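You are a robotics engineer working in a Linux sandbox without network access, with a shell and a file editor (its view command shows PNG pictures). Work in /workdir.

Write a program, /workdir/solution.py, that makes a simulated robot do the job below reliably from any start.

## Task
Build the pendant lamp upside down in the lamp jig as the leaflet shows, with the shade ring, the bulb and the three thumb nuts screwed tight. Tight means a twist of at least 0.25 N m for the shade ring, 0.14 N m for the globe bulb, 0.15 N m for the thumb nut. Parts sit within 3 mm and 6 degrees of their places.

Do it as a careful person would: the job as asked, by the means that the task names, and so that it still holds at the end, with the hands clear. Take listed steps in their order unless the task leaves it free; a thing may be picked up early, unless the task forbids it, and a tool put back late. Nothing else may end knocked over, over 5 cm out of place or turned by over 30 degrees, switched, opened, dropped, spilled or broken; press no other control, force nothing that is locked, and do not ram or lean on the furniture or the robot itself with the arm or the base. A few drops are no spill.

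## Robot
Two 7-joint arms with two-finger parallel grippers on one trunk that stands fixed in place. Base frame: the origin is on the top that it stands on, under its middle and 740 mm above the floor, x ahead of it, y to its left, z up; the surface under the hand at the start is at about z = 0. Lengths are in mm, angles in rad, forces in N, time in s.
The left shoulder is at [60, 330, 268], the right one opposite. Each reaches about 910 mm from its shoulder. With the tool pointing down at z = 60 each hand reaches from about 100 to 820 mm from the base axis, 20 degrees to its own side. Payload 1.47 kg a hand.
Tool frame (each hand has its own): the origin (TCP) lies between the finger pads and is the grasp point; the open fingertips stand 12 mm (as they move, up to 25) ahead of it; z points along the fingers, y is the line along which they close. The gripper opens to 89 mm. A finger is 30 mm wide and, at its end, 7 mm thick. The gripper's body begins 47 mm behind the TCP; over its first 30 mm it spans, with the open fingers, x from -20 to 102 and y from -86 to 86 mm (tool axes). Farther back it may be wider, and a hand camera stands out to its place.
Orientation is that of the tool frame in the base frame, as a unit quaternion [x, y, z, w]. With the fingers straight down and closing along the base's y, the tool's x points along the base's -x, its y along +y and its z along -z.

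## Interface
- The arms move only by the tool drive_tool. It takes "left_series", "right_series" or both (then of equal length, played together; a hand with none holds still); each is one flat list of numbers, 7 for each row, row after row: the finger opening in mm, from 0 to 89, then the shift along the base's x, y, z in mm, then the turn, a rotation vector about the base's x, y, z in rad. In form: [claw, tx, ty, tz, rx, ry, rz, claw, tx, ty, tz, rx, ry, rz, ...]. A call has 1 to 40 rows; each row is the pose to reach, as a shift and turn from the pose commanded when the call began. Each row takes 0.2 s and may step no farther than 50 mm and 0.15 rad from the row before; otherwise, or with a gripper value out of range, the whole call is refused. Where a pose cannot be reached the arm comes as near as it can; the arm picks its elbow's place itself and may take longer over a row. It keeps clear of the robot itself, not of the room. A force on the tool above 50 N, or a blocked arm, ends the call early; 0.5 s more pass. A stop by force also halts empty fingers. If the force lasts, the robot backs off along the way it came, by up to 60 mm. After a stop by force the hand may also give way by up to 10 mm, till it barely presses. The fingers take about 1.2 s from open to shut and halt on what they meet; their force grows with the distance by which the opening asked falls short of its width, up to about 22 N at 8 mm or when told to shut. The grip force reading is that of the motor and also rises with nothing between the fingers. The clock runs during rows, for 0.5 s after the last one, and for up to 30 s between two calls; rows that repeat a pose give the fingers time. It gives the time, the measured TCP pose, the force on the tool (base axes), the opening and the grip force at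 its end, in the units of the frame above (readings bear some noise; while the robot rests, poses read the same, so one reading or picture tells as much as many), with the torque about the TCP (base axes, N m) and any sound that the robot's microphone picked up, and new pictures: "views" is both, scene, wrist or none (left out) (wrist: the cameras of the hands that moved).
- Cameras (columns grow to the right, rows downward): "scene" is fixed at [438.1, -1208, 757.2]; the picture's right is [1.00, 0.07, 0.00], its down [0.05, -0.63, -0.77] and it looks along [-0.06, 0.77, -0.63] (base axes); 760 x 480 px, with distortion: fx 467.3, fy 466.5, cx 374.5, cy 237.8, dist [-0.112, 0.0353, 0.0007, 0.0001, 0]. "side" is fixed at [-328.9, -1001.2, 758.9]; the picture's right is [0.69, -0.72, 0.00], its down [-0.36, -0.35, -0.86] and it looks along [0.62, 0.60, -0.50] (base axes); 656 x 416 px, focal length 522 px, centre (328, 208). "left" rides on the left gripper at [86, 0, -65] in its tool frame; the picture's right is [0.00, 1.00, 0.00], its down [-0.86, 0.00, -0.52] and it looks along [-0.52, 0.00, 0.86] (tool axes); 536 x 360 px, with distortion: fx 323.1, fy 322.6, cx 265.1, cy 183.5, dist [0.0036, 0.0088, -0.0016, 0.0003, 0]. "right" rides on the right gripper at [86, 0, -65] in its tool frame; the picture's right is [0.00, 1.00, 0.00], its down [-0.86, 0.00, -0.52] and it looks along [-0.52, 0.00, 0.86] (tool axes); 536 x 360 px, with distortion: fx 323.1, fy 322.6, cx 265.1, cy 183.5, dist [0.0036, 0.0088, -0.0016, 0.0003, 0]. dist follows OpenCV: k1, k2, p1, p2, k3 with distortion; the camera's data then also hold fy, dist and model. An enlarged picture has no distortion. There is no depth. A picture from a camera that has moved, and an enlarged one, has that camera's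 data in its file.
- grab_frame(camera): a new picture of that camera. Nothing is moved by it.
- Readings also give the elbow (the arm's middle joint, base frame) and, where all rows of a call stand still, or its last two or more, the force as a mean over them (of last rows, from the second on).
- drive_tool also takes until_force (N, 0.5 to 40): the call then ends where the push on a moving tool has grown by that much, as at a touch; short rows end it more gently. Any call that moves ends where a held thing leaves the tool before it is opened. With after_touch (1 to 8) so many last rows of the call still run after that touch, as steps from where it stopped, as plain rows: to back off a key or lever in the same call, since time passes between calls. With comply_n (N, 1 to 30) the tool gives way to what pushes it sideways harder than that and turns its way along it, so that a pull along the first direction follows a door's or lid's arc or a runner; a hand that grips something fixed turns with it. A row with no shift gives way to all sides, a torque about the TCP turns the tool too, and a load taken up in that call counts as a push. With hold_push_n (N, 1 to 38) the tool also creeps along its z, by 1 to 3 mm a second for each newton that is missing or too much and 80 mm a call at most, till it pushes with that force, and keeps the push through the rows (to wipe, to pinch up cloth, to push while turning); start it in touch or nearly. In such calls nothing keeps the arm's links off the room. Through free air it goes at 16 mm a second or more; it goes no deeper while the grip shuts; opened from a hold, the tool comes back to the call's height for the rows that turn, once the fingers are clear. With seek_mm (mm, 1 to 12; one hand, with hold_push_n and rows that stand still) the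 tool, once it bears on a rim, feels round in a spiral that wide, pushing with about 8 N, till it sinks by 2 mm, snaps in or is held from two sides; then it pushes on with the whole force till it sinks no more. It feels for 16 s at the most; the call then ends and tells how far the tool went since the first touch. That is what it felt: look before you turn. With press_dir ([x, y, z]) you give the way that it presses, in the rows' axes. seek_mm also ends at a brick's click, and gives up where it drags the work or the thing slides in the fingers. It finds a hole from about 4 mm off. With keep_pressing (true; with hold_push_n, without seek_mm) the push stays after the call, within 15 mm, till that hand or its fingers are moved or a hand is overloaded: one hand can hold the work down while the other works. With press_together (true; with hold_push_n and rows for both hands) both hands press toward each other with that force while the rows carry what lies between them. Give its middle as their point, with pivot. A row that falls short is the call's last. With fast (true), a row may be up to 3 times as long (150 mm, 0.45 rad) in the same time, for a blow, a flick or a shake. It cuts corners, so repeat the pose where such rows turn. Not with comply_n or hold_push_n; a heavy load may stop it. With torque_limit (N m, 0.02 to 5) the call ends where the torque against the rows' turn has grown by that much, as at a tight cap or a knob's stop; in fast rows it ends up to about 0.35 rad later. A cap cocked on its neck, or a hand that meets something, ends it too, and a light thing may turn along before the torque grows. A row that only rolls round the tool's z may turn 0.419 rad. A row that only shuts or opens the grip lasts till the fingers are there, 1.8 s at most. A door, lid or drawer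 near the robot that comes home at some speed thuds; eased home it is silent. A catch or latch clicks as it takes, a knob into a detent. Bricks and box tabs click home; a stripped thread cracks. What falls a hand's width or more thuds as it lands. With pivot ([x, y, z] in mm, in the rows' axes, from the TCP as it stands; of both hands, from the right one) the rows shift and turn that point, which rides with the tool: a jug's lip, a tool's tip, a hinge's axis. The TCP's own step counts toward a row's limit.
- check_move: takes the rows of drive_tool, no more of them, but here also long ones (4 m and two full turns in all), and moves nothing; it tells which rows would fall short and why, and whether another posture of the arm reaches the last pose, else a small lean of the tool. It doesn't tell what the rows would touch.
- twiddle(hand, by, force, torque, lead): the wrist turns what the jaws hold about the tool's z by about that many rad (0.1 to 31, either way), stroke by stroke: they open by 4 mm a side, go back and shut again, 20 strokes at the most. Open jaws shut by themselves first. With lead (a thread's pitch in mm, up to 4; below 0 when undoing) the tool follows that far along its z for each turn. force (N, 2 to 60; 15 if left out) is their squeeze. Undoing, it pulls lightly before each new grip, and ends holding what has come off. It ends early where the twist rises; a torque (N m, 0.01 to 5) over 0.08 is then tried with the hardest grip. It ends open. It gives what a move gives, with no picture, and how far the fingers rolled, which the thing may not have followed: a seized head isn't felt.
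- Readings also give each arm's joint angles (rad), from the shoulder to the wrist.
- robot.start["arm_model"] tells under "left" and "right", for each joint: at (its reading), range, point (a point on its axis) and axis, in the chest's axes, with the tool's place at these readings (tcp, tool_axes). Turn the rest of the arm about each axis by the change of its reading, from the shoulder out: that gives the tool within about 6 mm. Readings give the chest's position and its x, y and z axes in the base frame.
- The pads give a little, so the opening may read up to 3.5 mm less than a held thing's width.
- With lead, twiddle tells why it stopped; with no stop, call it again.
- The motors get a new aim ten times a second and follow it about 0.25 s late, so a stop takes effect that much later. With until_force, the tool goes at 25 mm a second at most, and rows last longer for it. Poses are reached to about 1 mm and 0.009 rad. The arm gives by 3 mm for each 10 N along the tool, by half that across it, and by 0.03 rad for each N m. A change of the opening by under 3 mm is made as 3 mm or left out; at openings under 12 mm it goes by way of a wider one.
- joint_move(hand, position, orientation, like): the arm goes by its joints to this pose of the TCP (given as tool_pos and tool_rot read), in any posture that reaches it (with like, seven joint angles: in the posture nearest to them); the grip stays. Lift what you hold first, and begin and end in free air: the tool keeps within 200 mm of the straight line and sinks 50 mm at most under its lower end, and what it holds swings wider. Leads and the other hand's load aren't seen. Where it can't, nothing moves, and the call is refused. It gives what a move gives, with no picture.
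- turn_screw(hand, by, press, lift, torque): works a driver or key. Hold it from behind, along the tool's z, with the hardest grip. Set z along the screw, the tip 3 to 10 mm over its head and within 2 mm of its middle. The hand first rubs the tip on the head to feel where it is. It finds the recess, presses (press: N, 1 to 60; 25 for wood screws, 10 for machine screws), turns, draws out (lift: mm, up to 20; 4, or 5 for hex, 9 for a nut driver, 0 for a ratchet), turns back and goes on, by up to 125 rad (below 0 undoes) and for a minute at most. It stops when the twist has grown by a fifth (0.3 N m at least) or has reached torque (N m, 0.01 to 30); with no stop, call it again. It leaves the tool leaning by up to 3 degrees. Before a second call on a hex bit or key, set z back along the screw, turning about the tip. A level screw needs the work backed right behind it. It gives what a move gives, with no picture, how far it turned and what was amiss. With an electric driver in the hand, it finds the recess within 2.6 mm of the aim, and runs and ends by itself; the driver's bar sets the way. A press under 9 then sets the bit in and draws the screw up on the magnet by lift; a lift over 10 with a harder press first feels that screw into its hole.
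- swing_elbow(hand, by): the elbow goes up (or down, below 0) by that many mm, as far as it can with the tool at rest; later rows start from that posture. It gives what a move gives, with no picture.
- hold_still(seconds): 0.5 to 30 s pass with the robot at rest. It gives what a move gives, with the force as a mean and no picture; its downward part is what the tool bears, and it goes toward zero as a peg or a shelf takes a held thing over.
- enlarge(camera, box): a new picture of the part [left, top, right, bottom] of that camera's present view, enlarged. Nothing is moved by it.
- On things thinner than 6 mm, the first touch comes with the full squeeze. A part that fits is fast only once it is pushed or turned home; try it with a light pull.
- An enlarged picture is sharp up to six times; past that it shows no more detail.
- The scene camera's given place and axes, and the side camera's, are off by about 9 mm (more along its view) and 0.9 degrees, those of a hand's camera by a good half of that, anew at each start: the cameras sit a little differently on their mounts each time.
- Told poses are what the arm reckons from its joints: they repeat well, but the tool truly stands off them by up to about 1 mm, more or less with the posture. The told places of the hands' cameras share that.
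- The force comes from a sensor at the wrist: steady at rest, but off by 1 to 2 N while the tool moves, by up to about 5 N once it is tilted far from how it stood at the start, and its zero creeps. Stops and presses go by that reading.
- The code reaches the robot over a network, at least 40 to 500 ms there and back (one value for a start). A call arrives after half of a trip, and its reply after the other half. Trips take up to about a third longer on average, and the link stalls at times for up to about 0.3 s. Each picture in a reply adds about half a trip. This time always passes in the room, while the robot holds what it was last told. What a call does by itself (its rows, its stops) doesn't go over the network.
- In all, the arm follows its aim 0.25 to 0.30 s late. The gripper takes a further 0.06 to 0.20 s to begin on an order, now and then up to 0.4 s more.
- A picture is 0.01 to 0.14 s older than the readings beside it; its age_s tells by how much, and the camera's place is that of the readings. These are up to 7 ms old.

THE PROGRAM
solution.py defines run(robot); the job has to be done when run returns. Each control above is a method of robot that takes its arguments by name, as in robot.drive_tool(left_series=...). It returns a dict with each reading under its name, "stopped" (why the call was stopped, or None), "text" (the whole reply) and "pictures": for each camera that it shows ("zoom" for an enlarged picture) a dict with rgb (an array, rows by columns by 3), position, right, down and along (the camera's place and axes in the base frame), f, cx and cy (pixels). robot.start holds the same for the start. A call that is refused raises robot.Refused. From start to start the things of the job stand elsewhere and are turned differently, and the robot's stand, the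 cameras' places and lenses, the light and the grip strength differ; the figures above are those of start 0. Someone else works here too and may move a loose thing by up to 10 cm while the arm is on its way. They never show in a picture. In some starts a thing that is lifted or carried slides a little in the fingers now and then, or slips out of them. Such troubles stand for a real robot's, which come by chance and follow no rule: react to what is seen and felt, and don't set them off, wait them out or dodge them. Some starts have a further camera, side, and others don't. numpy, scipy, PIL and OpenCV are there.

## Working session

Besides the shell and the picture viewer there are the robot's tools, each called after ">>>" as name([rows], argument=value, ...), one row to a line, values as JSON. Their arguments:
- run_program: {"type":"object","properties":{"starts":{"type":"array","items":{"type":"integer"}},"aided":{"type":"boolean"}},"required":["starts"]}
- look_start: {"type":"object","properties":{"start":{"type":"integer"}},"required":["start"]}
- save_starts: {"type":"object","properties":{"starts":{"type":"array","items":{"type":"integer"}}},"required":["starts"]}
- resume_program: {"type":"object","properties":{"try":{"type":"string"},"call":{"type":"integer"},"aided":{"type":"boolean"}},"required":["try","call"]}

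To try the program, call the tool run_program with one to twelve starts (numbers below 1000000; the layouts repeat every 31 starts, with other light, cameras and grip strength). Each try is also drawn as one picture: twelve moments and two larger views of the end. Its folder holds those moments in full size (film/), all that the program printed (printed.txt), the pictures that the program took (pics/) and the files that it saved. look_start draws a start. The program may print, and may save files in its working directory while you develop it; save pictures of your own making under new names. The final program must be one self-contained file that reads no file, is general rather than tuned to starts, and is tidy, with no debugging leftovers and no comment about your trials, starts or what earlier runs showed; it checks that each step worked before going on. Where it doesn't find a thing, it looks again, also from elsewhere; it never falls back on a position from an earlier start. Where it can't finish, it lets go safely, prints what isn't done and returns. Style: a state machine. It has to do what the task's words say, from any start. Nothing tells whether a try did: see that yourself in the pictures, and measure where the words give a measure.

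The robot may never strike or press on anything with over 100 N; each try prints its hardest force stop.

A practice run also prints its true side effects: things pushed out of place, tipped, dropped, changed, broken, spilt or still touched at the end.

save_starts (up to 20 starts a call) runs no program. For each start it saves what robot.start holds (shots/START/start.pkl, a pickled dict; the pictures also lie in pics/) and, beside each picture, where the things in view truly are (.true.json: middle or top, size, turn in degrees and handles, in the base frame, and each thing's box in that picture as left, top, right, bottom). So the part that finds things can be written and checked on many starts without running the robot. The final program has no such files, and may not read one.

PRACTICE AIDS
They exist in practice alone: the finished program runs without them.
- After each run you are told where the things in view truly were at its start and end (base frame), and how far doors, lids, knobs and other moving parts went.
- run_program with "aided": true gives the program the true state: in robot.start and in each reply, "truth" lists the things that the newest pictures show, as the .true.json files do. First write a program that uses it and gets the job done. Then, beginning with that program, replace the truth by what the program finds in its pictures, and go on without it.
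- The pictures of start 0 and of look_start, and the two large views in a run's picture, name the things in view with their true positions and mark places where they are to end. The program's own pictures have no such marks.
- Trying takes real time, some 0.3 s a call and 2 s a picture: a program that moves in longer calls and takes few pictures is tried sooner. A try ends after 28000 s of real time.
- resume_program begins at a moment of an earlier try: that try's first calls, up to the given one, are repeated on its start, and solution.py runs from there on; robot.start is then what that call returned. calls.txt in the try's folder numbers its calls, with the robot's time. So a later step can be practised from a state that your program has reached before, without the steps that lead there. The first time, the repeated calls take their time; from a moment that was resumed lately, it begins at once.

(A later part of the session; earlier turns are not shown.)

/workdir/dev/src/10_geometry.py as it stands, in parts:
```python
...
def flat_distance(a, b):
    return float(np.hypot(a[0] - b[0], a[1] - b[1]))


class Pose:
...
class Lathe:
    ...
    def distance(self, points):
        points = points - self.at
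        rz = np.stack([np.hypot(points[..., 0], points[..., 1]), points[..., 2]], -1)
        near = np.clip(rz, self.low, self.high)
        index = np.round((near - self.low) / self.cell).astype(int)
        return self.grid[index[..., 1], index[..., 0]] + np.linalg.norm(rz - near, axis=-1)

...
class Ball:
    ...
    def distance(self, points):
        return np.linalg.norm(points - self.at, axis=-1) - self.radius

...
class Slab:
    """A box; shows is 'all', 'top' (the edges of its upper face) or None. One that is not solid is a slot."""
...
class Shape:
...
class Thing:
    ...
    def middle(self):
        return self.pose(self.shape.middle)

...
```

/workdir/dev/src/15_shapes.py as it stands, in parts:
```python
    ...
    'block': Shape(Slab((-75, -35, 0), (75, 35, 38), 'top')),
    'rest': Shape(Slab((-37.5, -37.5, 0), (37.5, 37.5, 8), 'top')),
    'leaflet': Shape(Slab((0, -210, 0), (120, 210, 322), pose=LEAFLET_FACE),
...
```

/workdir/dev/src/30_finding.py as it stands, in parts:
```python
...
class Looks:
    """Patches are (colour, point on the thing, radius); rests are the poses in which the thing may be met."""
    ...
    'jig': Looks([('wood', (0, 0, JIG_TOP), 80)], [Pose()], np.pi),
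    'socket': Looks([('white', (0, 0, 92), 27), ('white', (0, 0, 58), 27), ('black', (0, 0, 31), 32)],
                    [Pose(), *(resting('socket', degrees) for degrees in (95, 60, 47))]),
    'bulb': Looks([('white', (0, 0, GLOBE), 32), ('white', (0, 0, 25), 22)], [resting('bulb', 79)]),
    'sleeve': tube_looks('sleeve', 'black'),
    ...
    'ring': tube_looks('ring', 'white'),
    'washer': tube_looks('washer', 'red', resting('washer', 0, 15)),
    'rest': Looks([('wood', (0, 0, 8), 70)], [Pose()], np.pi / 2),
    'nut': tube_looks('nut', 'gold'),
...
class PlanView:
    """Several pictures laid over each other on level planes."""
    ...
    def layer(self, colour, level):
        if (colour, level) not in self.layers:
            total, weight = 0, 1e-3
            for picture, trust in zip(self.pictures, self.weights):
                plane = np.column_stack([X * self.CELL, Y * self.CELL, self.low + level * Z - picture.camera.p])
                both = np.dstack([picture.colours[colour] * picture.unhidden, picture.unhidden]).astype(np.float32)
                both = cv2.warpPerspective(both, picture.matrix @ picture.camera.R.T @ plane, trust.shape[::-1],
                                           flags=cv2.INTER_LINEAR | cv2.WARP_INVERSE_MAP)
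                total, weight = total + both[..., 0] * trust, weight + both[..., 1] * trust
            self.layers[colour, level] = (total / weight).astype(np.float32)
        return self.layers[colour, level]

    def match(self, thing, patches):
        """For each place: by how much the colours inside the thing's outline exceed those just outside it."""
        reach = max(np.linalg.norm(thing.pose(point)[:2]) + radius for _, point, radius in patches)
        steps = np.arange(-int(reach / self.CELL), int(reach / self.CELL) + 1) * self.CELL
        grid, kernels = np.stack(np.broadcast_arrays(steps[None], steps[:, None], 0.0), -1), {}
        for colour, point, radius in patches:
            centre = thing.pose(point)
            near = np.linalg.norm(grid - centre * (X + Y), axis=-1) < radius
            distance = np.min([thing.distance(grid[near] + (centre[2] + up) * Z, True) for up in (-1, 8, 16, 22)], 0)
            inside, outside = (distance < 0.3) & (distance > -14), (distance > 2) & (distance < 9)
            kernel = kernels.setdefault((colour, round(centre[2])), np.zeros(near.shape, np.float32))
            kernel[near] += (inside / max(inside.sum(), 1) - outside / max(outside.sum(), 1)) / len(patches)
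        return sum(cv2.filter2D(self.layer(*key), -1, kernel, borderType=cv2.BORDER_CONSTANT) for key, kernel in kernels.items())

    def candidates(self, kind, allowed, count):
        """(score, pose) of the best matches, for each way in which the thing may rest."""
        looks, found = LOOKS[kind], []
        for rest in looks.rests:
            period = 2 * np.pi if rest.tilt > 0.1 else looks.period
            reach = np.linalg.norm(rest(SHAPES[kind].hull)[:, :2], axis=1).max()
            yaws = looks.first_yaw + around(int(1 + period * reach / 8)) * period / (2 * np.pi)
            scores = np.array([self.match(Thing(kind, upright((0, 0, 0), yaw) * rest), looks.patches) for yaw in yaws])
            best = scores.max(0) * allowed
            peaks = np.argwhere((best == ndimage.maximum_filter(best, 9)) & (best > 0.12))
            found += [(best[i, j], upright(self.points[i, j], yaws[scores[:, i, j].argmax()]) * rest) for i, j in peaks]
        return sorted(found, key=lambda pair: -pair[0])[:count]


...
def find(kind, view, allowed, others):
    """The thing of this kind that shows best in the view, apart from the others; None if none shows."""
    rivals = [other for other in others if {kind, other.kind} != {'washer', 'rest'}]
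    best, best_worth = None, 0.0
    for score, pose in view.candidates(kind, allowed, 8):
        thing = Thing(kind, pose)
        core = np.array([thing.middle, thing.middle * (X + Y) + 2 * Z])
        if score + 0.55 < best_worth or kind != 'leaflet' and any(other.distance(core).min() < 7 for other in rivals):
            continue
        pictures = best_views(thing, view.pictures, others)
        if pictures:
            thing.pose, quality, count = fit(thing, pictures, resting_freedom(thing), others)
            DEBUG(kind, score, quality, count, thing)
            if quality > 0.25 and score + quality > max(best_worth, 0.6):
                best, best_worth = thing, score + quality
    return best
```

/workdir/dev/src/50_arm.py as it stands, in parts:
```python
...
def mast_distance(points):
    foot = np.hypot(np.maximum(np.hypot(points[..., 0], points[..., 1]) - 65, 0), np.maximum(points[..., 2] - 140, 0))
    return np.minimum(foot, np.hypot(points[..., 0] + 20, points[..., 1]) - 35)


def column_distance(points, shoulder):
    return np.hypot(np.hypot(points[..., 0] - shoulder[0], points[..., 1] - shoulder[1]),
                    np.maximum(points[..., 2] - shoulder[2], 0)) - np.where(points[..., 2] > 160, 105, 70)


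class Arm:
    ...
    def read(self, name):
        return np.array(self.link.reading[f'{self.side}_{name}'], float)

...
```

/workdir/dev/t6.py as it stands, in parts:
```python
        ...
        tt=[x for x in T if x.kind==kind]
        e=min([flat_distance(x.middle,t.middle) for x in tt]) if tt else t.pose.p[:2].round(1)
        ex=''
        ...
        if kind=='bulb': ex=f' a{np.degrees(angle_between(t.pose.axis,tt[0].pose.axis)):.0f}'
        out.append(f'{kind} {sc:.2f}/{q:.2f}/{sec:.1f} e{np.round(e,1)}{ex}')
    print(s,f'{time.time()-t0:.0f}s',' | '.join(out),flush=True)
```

View /workdir/pics/m.png

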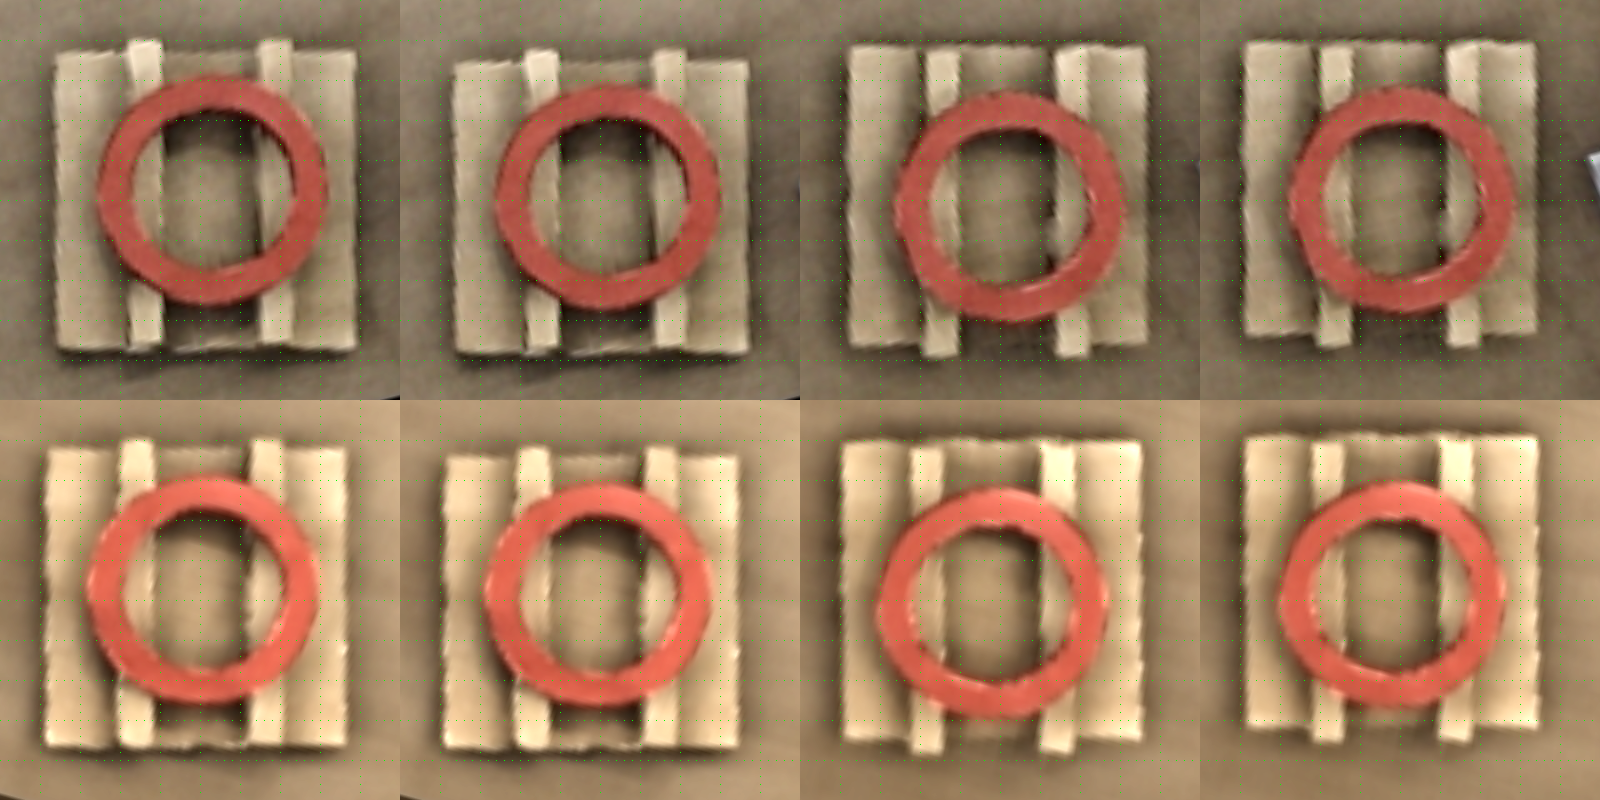

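```bash
cd /workdir; python3 - <<'E'
p='/workdir/dev/src/15_shapes.py'; s=open(p).read()
s=s.replace("""Shape(Slab((-37.5, -37.5, 0), (37.5, 37.5, 8), 'top')),""","""Shape(Slab((-37.5, -37.5, 0), (37.5, 37.5, 3), 'top'),
                  *(Slab((12 * side, -37.5, 0), (20 * side, 37.5, 15), 'top') for side in (1, -1))),""")
open(p,'w').write(s)
p='/workdir/dev/src/30_finding.py'; s=open(p).read()
s=s.replace("""    'rest': Looks([('wood', (0, 0, 8), 70)], [Pose()], np.pi / 2),""","""    'rest': Looks([('wood', (0, 0, 3), 70), ('wood', (0, 0, 15), 70)], [Pose()], np.pi),""")
so=s[s.index("    'socket': Looks"):s.index("    'bulb': Looks")]
s=s.replace(so,'').replace("    'washer': tube_looks",so+"    'washer': tube_looks")
s=s.replace("""    def candidates(self, kind, allowed, count):""","""    def candidates(self, kind, allowed):""").replace("key=lambda pair: -pair[0])[:count]","key=lambda pair: -pair[0])")
s=s.replace("""    best, best_worth = None, 0.0
    for score, pose in view.candidates(kind, allowed, 8):""","""    best, best_worth, fits = None, 0.6, 0
    for score, pose in view.candidates(kind, allowed):""")
s=s.replace("""        if score + 0.55 < best_worth or kind != 'leaflet' and any(other.distance(core).min() < 7 for other in rivals):
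            continue
""","""        if score + 0.55 < best_worth or fits == 10:
            break
        if any(other.distance(core).min() < 7 for other in rivals):
            continue
        fits += 1
""").replace("max(best_worth, 0.6)","best_worth")
s=s.replace("""            self.layers[colour, level] = (total / weight).astype(np.float32)
        return self.layers[colour, level]
""","""            self.layers[colour, level] = np.float32(total / weight), np.float32(weight < 0.01)
        return self.layers[colour, level]
""").replace("""        return sum(cv2.filter2D(self.layer(*key), -1, kernel, borderType=cv2.BORDER_CONSTANT) for key, kernel in kernels.items())
""","""        return sum(cv2.filter2D(self.layer(*key)[0], -1, kernel) for key, kernel in kernels.items())
""")
s=s.replace("""            self.layers[colour, level] = np.float32(total / weight), np.float32(weight < 0.01)
""","""            self.layers[colour, level] = np.float32((total + 0.001 * (colour == 'wood')) / weight)
""").replace("self.layer(*key)[0]","self.layer(*key)").replace("total, weight = 0, 1e-3","total, weight = 0, 0.002")
open(p,'w').write(s)
p='/workdir/dev/t6.py'; s=open(p).read()
s=s.replace("flat_distance(x.middle,t.middle) for x in tt","flat_distance(x.pose((0,0,x.shape.middle[2])),t.pose((0,0,t.shape.middle[2]))) for x in tt")
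s=s.replace("""out.append(f'{kind} {sc:.2f}/{q:.2f}/{sec:.1f} e{np.round(e,1)}{ex}')""","""out.append(f'{kind[:3]} {sc:.1f}/{q:.2f}'+(f'/{sec:.1f}' if sec else '')+f' e{np.round(e,1)}{ex}')""")
open(p,'w').write(s)
E
(python3 dev/t6.py 0 1 2 3 4 7 > /tmp/a.txt &  python3 dev/t6.py 9 10 12 13 15 16 > /tmp/b.txt; wait); cat /tmp/a.txt /tmp/b.txt
```

```text
0 24s lea 0.8/0.56 e3.7 [ 1. -3. -0.] y0 | sha 0.7/0.68 e0.8 y-0 | gua 0.7/0.51 e0.6 y-0 | blo 0.6/0.51 e0.4 | jig 0.9/0.62 e[ 405.4 -129.3] y90 | bul 0.8/0.60 e0.7 a1 | sle 0.7/0.58 e0.9 | col 0.8/0.65 e1.1 | rin 0.9/0.58 e0.4 | soc 0.4/0.53/0.5 e0.4 t0 | was 0.9/0.60 e0.7 | res 0.2/0.60/0.2 e1.1 | nut 0.8/0.57 e0.9 | nut 0.8/0.55 e0.5 | nut 0.8/0.59 e0.4
1 24s lea 0.8/0.51 e1.9 [-2. -1. -0.] y-0 | sha 0.8/0.61 e1.2 y-0 | gua 0.6/0.44 e2.0 y0 | blo 0.5/0.44 e1.9 | jig 0.8/0.55 e[ 404.9 -129.3] y90 | bul 0.8/0.50 e1.9 a1 | sle 0.7/0.50 e1.5 | col 0.7/0.58 e1.6 | rin 0.9/0.46 e2.3 | socket NONE [(0.43, 0.07, array([319., 850.,  45.])), (0.41, 0.01, array([552., 770.,  36.]))] | was 0.9/0.56 e0.6 | res 0.2/0.52/0.3 e0.3 | nut 0.8/0.51 e1.6 | nut 0.7/0.54 e1.2 | nut 0.6/0.52 e1.2
2 24s lea 0.7/0.46 e5.8 [-6. -2.  2.] y0 | sha 0.7/0.67 e0.1 y0 | gua 0.6/0.44 e3.7 y-1 | blo 0.6/0.48 e2.7 | jig 0.8/0.54 e[ 404.9 -130.2] y90 | bul 0.8/0.52 e2.7 a1 | sle 0.6/0.51 e1.3 | col 0.6/0.67 e1.7 | rin 0.8/0.52 e0.7 | soc 0.3/0.40/0.6 e0.7 t0 | was 0.8/0.60 e0.4 | res 0.2/0.62 e0.5 | nut 0.9/0.63 e0.4 | nut 0.6/0.55 e0.7 | nut 0.5/0.48 e1.6
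3 24s lea 0.8/0.58 e6.0 [ 1. -6. -0.] y0 | sha 0.7/0.69 e0.4 y0 | gua 0.7/0.50 e1.3 y-0 | blo 0.6/0.48 e1.7 | jig 0.9/0.63 e[ 405.9 -130.6] y90 | bul 0.8/0.60 e0.7 a4 | sle 0.7/0.60 e1.4 | col 0.7/0.68 e1.3 | rin 0.7/0.56 e2.3 | soc 0.4/0.53/0.7 e1.2 t0 | was 0.9/0.60 e0.8 | res 0.2/0.68 e0.7 | nut 0.9/0.56 e0.3 | nut 0.9/0.58 e1.6 | nut 0.8/0.59 e0.7
4 24s lea 0.9/0.55 e1.4 [-0. -1.  1.] y1 | sha 0.5/0.63 e2.1 y-0 | gua 0.7/0.46 e1.0 y-0 | blo 0.6/0.50 e0.9 | jig 0.9/0.66 e[405.1 270.5] y90 | bul 0.8/0.55 e1.6 a3 | sle 0.7/0.58 e0.8 | col 0.8/0.64 e1.1 | rin 0.9/0.62 e0.8 | soc 0.3/0.52/0.7 e806.1 t95 | was 0.9/0.58 e1.3 | rest NONE [(0.21, 0.15, array([  73., -412.,    7.])), (0.2, 0.11, array([ 87., 233.,   7.]))] | nut 0.9/0.59 e0.5 | nut 0.8/0.57 e0.3 | nut 0.8/0.57 e0.5
7 22s lea 0.9/0.65 e0.6 [-0. -1.  2.] y-0 | sha 0.8/0.69 e1.3 y-0 | gua 0.6/0.52 e0.8 y-0 | blo 0.6/0.55 e0.8 | jig 0.9/0.70 e[ 405.1 -129.6] y90 | bul 0.8/0.59 e0.6 a3 | sle 0.5/0.62 e0.5 | col 0.8/0.71 e0.1 | rin 0.7/0.64 e0.7 | soc 0.4/0.56/0.5 e0.8 t0 | was 0.9/0.60 e0.5 | res 0.2/0.65 e0.3 | nut 0.9/0.60 e0.2 | nut 0.8/0.63 e0.2 | nut 0.8/0.59 e1.9
9 24s lea 0.7/0.54 e2.5 [-0.  3.  1.] y0 | sha 0.6/0.68 e1.0 y1 | gua 0.7/0.51 e1.0 y0 | blo 0.6/0.61 e0.9 | jig 0.8/0.66 e[ 405.7 -129.9] y90 | bul 0.8/0.55 e2.4 a72 | sle 0.7/0.58 e2.1 | col 0.6/0.61 e1.6 | rin 0.9/0.56 e0.7 | socket NONE [(0.48, 0.1, array([404., 851.,  45.])), (0.39, 0.02, array([525., 798.,  44.]))] | was 0.8/0.58 e1.1 | res 0.2/0.62 e0.5 | nut 0.9/0.57 e0.9 | nut 0.8/0.61 e1.1 | nut 0.6/0.59 e1.0
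10 24s lea 0.7/0.52 e3.0 [ 2. -2.  0.] y0 | sha 0.8/0.61 e0.4 y0 | gua 0.7/0.50 e1.4 y0 | blo 0.6/0.47 e2.5 | jig 0.8/0.63 e[ 406.5 -130.3] y90 | bul 0.8/0.51 e1.1 a1 | sle 0.7/0.49 e1.5 | col 0.8/0.66 e0.6 | rin 0.9/0.50 e1.5 | soc 0.4/0.46/0.8 e1.2 t93 | was 0.9/0.59 e2.8 | res 0.2/0.54 e2.7 | nut 0.8/0.56 e1.8 | nut 0.6/0.59 e1.5 | nut 0.5/0.56 e1.6
12 22s lea 0.8/0.53 e1.8 [-1. -2.  1.] y1 | sha 0.8/0.65 e1.3 y-0 | gua 0.7/0.52 e1.6 y-0 | blo 0.6/0.49 e0.9 | jig 0.8/0.62 e[ 406.  -128.5] y90 | bul 0.9/0.61 e1.2 a1 | sle 0.5/0.59 e0.8 | col 0.8/0.62 e0.7 | rin 0.7/0.60 e0.7 | soc 0.4/0.57/0.4 e0.4 t0 | was 0.8/0.56 e1.9 | res 0.2/0.59 e2.2 | nut 0.9/0.59 e0.7 | nut 0.8/0.60 e1.5 | nut 0.7/0.59 e1.2
13 23s lea 0.7/0.40 e5.2 [-5. -0.  0.] y-2 | sha 0.7/0.62 e1.3 y0 | gua 0.7/0.46 e3.3 y0 | blo 0.6/0.51 e1.9 | jig 0.8/0.65 e[ 404.9 -131.2] y90 | bul 0.8/0.55 e4.6 a71 | sle 0.5/0.61 e1.4 | col 0.7/0.60 e1.1 | rin 0.9/0.51 e0.8 | soc 0.3/0.47/0.6 e2.1 t46 | was 0.9/0.60 e0.7 | res 0.2/0.58/0.3 e0.7 | nut 0.8/0.57 e0.9 | nut 0.8/0.54 e1.1 | nut 0.7/0.53 e1.6
15 24s lea 0.7/0.44 e2.0 [ 2. -0.  1.] y-2 | sha 0.8/0.66 e1.0 y-0 | gua 0.4/0.52 e0.7 y-0 | blo 0.6/0.54 e0.9 | jig 0.9/0.66 e[ 405.  -129.3] y90 | bul 0.8/0.61 e0.6 a2 | sle 0.7/0.58 e0.8 | col 0.9/0.63 e0.1 | rin 0.9/0.53 e0.0 | soc 0.3/0.48/0.8 e1.3 t95 | was 0.8/0.60 e0.8 | res 0.2/0.58/0.3 e1.3 | nut 0.9/0.58 e0.9 | nut 0.8/0.57 e0.9 | nut 0.8/0.55 e0.2
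16 24s lea 0.8/0.49 e2.8 [-1. -3.  1.] y0 | sha 0.8/0.65 e1.1 y0 | gua 0.7/0.43 e0.8 y-0 | blo 0.7/0.49 e0.8 | jig 0.8/0.60 e[ 305.3 -130.8] y90 | bul 0.8/0.53 e1.8 a1 | sle 0.5/0.60 e1.2 | col 0.8/0.58 e0.9 | rin 0.9/0.52 e0.7 | soc 0.3/0.47/0.6 e1.0 t0 | was 0.9/0.59 e1.0 | res 0.2/0.57/0.2 e1.1 | nut 0.8/0.52 e0.3 | nut 0.8/0.50 e0.5 | nut 0.6/0.55 e1.4
```

```bash
cd /workdir; python3 - <<'E'
p='/workdir/dev/src/30_finding.py'; s=open(p).read()
s=s.replace("""[('white', (0, 0, 92), 27), ('white', (0, 0, 58), 27), ('black', (0, 0, 31), 32)],
""","""[('white', (0, 0, 92), 27), ('white', (0, 0, 58), 27), ('black', (0, 0, 33), 32), ('black', (0, 0, 14), 22)],
""")
open(p,'w').write(s)
p='/workdir/dev/t6.py'; s=open(p).read()
s=s.replace("        tt=[x","        if kind=='jig': V=PlanView(P,(60,t.pose.p[1]-480),(t.pose.p[0]+260,t.pose.p[1]+480)); pts=V.points; lf=found[0].pose; allowed=(mast_distance(pts)>10)&(column_distance(pts,(60,330,268))>10)&(column_distance(pts,(60,-330,268))>10)&((pts-lf.p)@lf.R[:,0]<30)\n        if kind=='socket': print('   ',[(round(float(a),2),round(b,2),tuple(x.middle[:2].round().tolist()),round(x.pose.tilt*57)) for a,b,c,x in L[:5]])\n        tt=[x")
s=s.replace("print(s,f'{time.time()-t0:.0f}s',' | '.join(out),flush=True)","print(s,f'{time.time()-t0:.0f}s',' | '.join(o for o in out if o[:3] in('soc','res') or 'NONE' in o),flush=True)")
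open(p,'w').write(s)
E
(python3 dev/t6.py 0 1 2 3 4 7 > /tmp/a.txt &  python3 dev/t6.py 9 10 12 13 15 16 > /tmp/b.txt; wait); cat /tmp/a.txt /tmp/b.txt
```

```text
    [(0.37, 0.53, (388.0, -407.0), 0)]
0 17s soc 0.4/0.53 e0.4 t0 | res 0.2/0.60 e1.1
    [(0.31, 0.4, (502.0, -182.0), 0), (0.29, 0.24, (504.0, -189.0), 37), (0.29, 0.18, (503.0, -184.0), 75), (0.29, 0.17, (507.0, -210.0), 52), (0.28, 0.22, (497.0, -182.0), 67)]
1 22s soc 0.3/0.40/0.5 e1.7 t0 | res 0.2/0.58/0.3 e0.4
    [(0.32, 0.22, (509.0, -195.0), 65), (0.29, 0.27, (511.0, -194.0), 37), (0.28, 0.4, (512.0, -193.0), 0), (0.27, 0.21, (511.0, -200.0), 56), (0.25, 0.21, (515.0, -197.0), 91)]
2 20s soc 0.3/0.40/0.6 e0.8 t0 | res 0.2/0.62 e0.5
    [(0.34, 0.53, (347.0, -407.0), 0)]
3 17s soc 0.3/0.53 e1.3 t0 | res 0.2/0.68 e0.8
    [(0.32, 0.15, (495.0, 665.0), 0), (0.32, 0.52, (167.0, 76.0), 0), (0.31, 0.25, (158.0, 76.0), 59), (0.3, 0.25, (542.0, 712.0), 100), (0.3, 0.25, (164.0, 79.0), 25)]
4 21s soc 0.3/0.52/0.6 e1.5 t0 | res 0.2/0.60/0.3 e1.5
    [(0.36, 0.56, (353.0, -375.0), 0)]
7 17s soc 0.4/0.56 e0.8 t0 | res 0.2/0.65 e0.4
    [(0.33, 0.45, (554.0, -184.0), 56), (0.3, 0.46, (554.0, -184.0), 57), (0.3, 0.31, (549.0, -185.0), 74), (0.27, 0.17, (532.0, -183.0), 39), (0.26, 0.22, (511.0, -197.0), 51)]
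9 21s soc 0.3/0.45/0.5 e0.9 t56 | res 0.2/0.62 e0.5
    [(0.39, 0.46, (528.0, -206.0), 93), (0.33, 0.38, (565.0, -225.0), 92), (0.33, 0.29, (523.0, -211.0), 62)]
10 19s soc 0.4/0.46/0.7 e1.2 t93 | res 0.2/0.54 e2.4
    [(0.34, 0.57, (258.0, -343.0), 0)]
12 17s soc 0.3/0.57 e0.3 t0 | res 0.2/0.59 e2.1
    [(0.37, 0.47, (565.0, -280.0), 46), (0.33, 0.48, (565.0, -280.0), 46), (0.31, 0.3, (554.0, -278.0), 78)]
13 19s soc 0.4/0.47 e2.2 t46 | res 0.2/0.59/0.3 e0.8
    [(0.35, 0.48, (557.0, -131.0), 94), (0.34, 0.42, (559.0, -97.0), 77), (0.3, 0.35, (550.0, -138.0), 47), (0.28, 0.29, (562.0, -94.0), 81)]
15 19s soc 0.4/0.48/0.8 e1.4 t95 | res 0.2/0.56/0.3 e1.4
    [(0.33, 0.28, (199.0, -177.0), 21), (0.31, 0.21, (203.0, -174.0), 63), (0.31, 0.47, (199.0, -173.0), 0), (0.29, 0.23, (182.0, -156.0), 54), (0.28, 0.22, (202.0, -175.0), 67)]
16 18s soc 0.3/0.47 e1.0 t0 | res 0.2/0.58/0.2 e1.1
```

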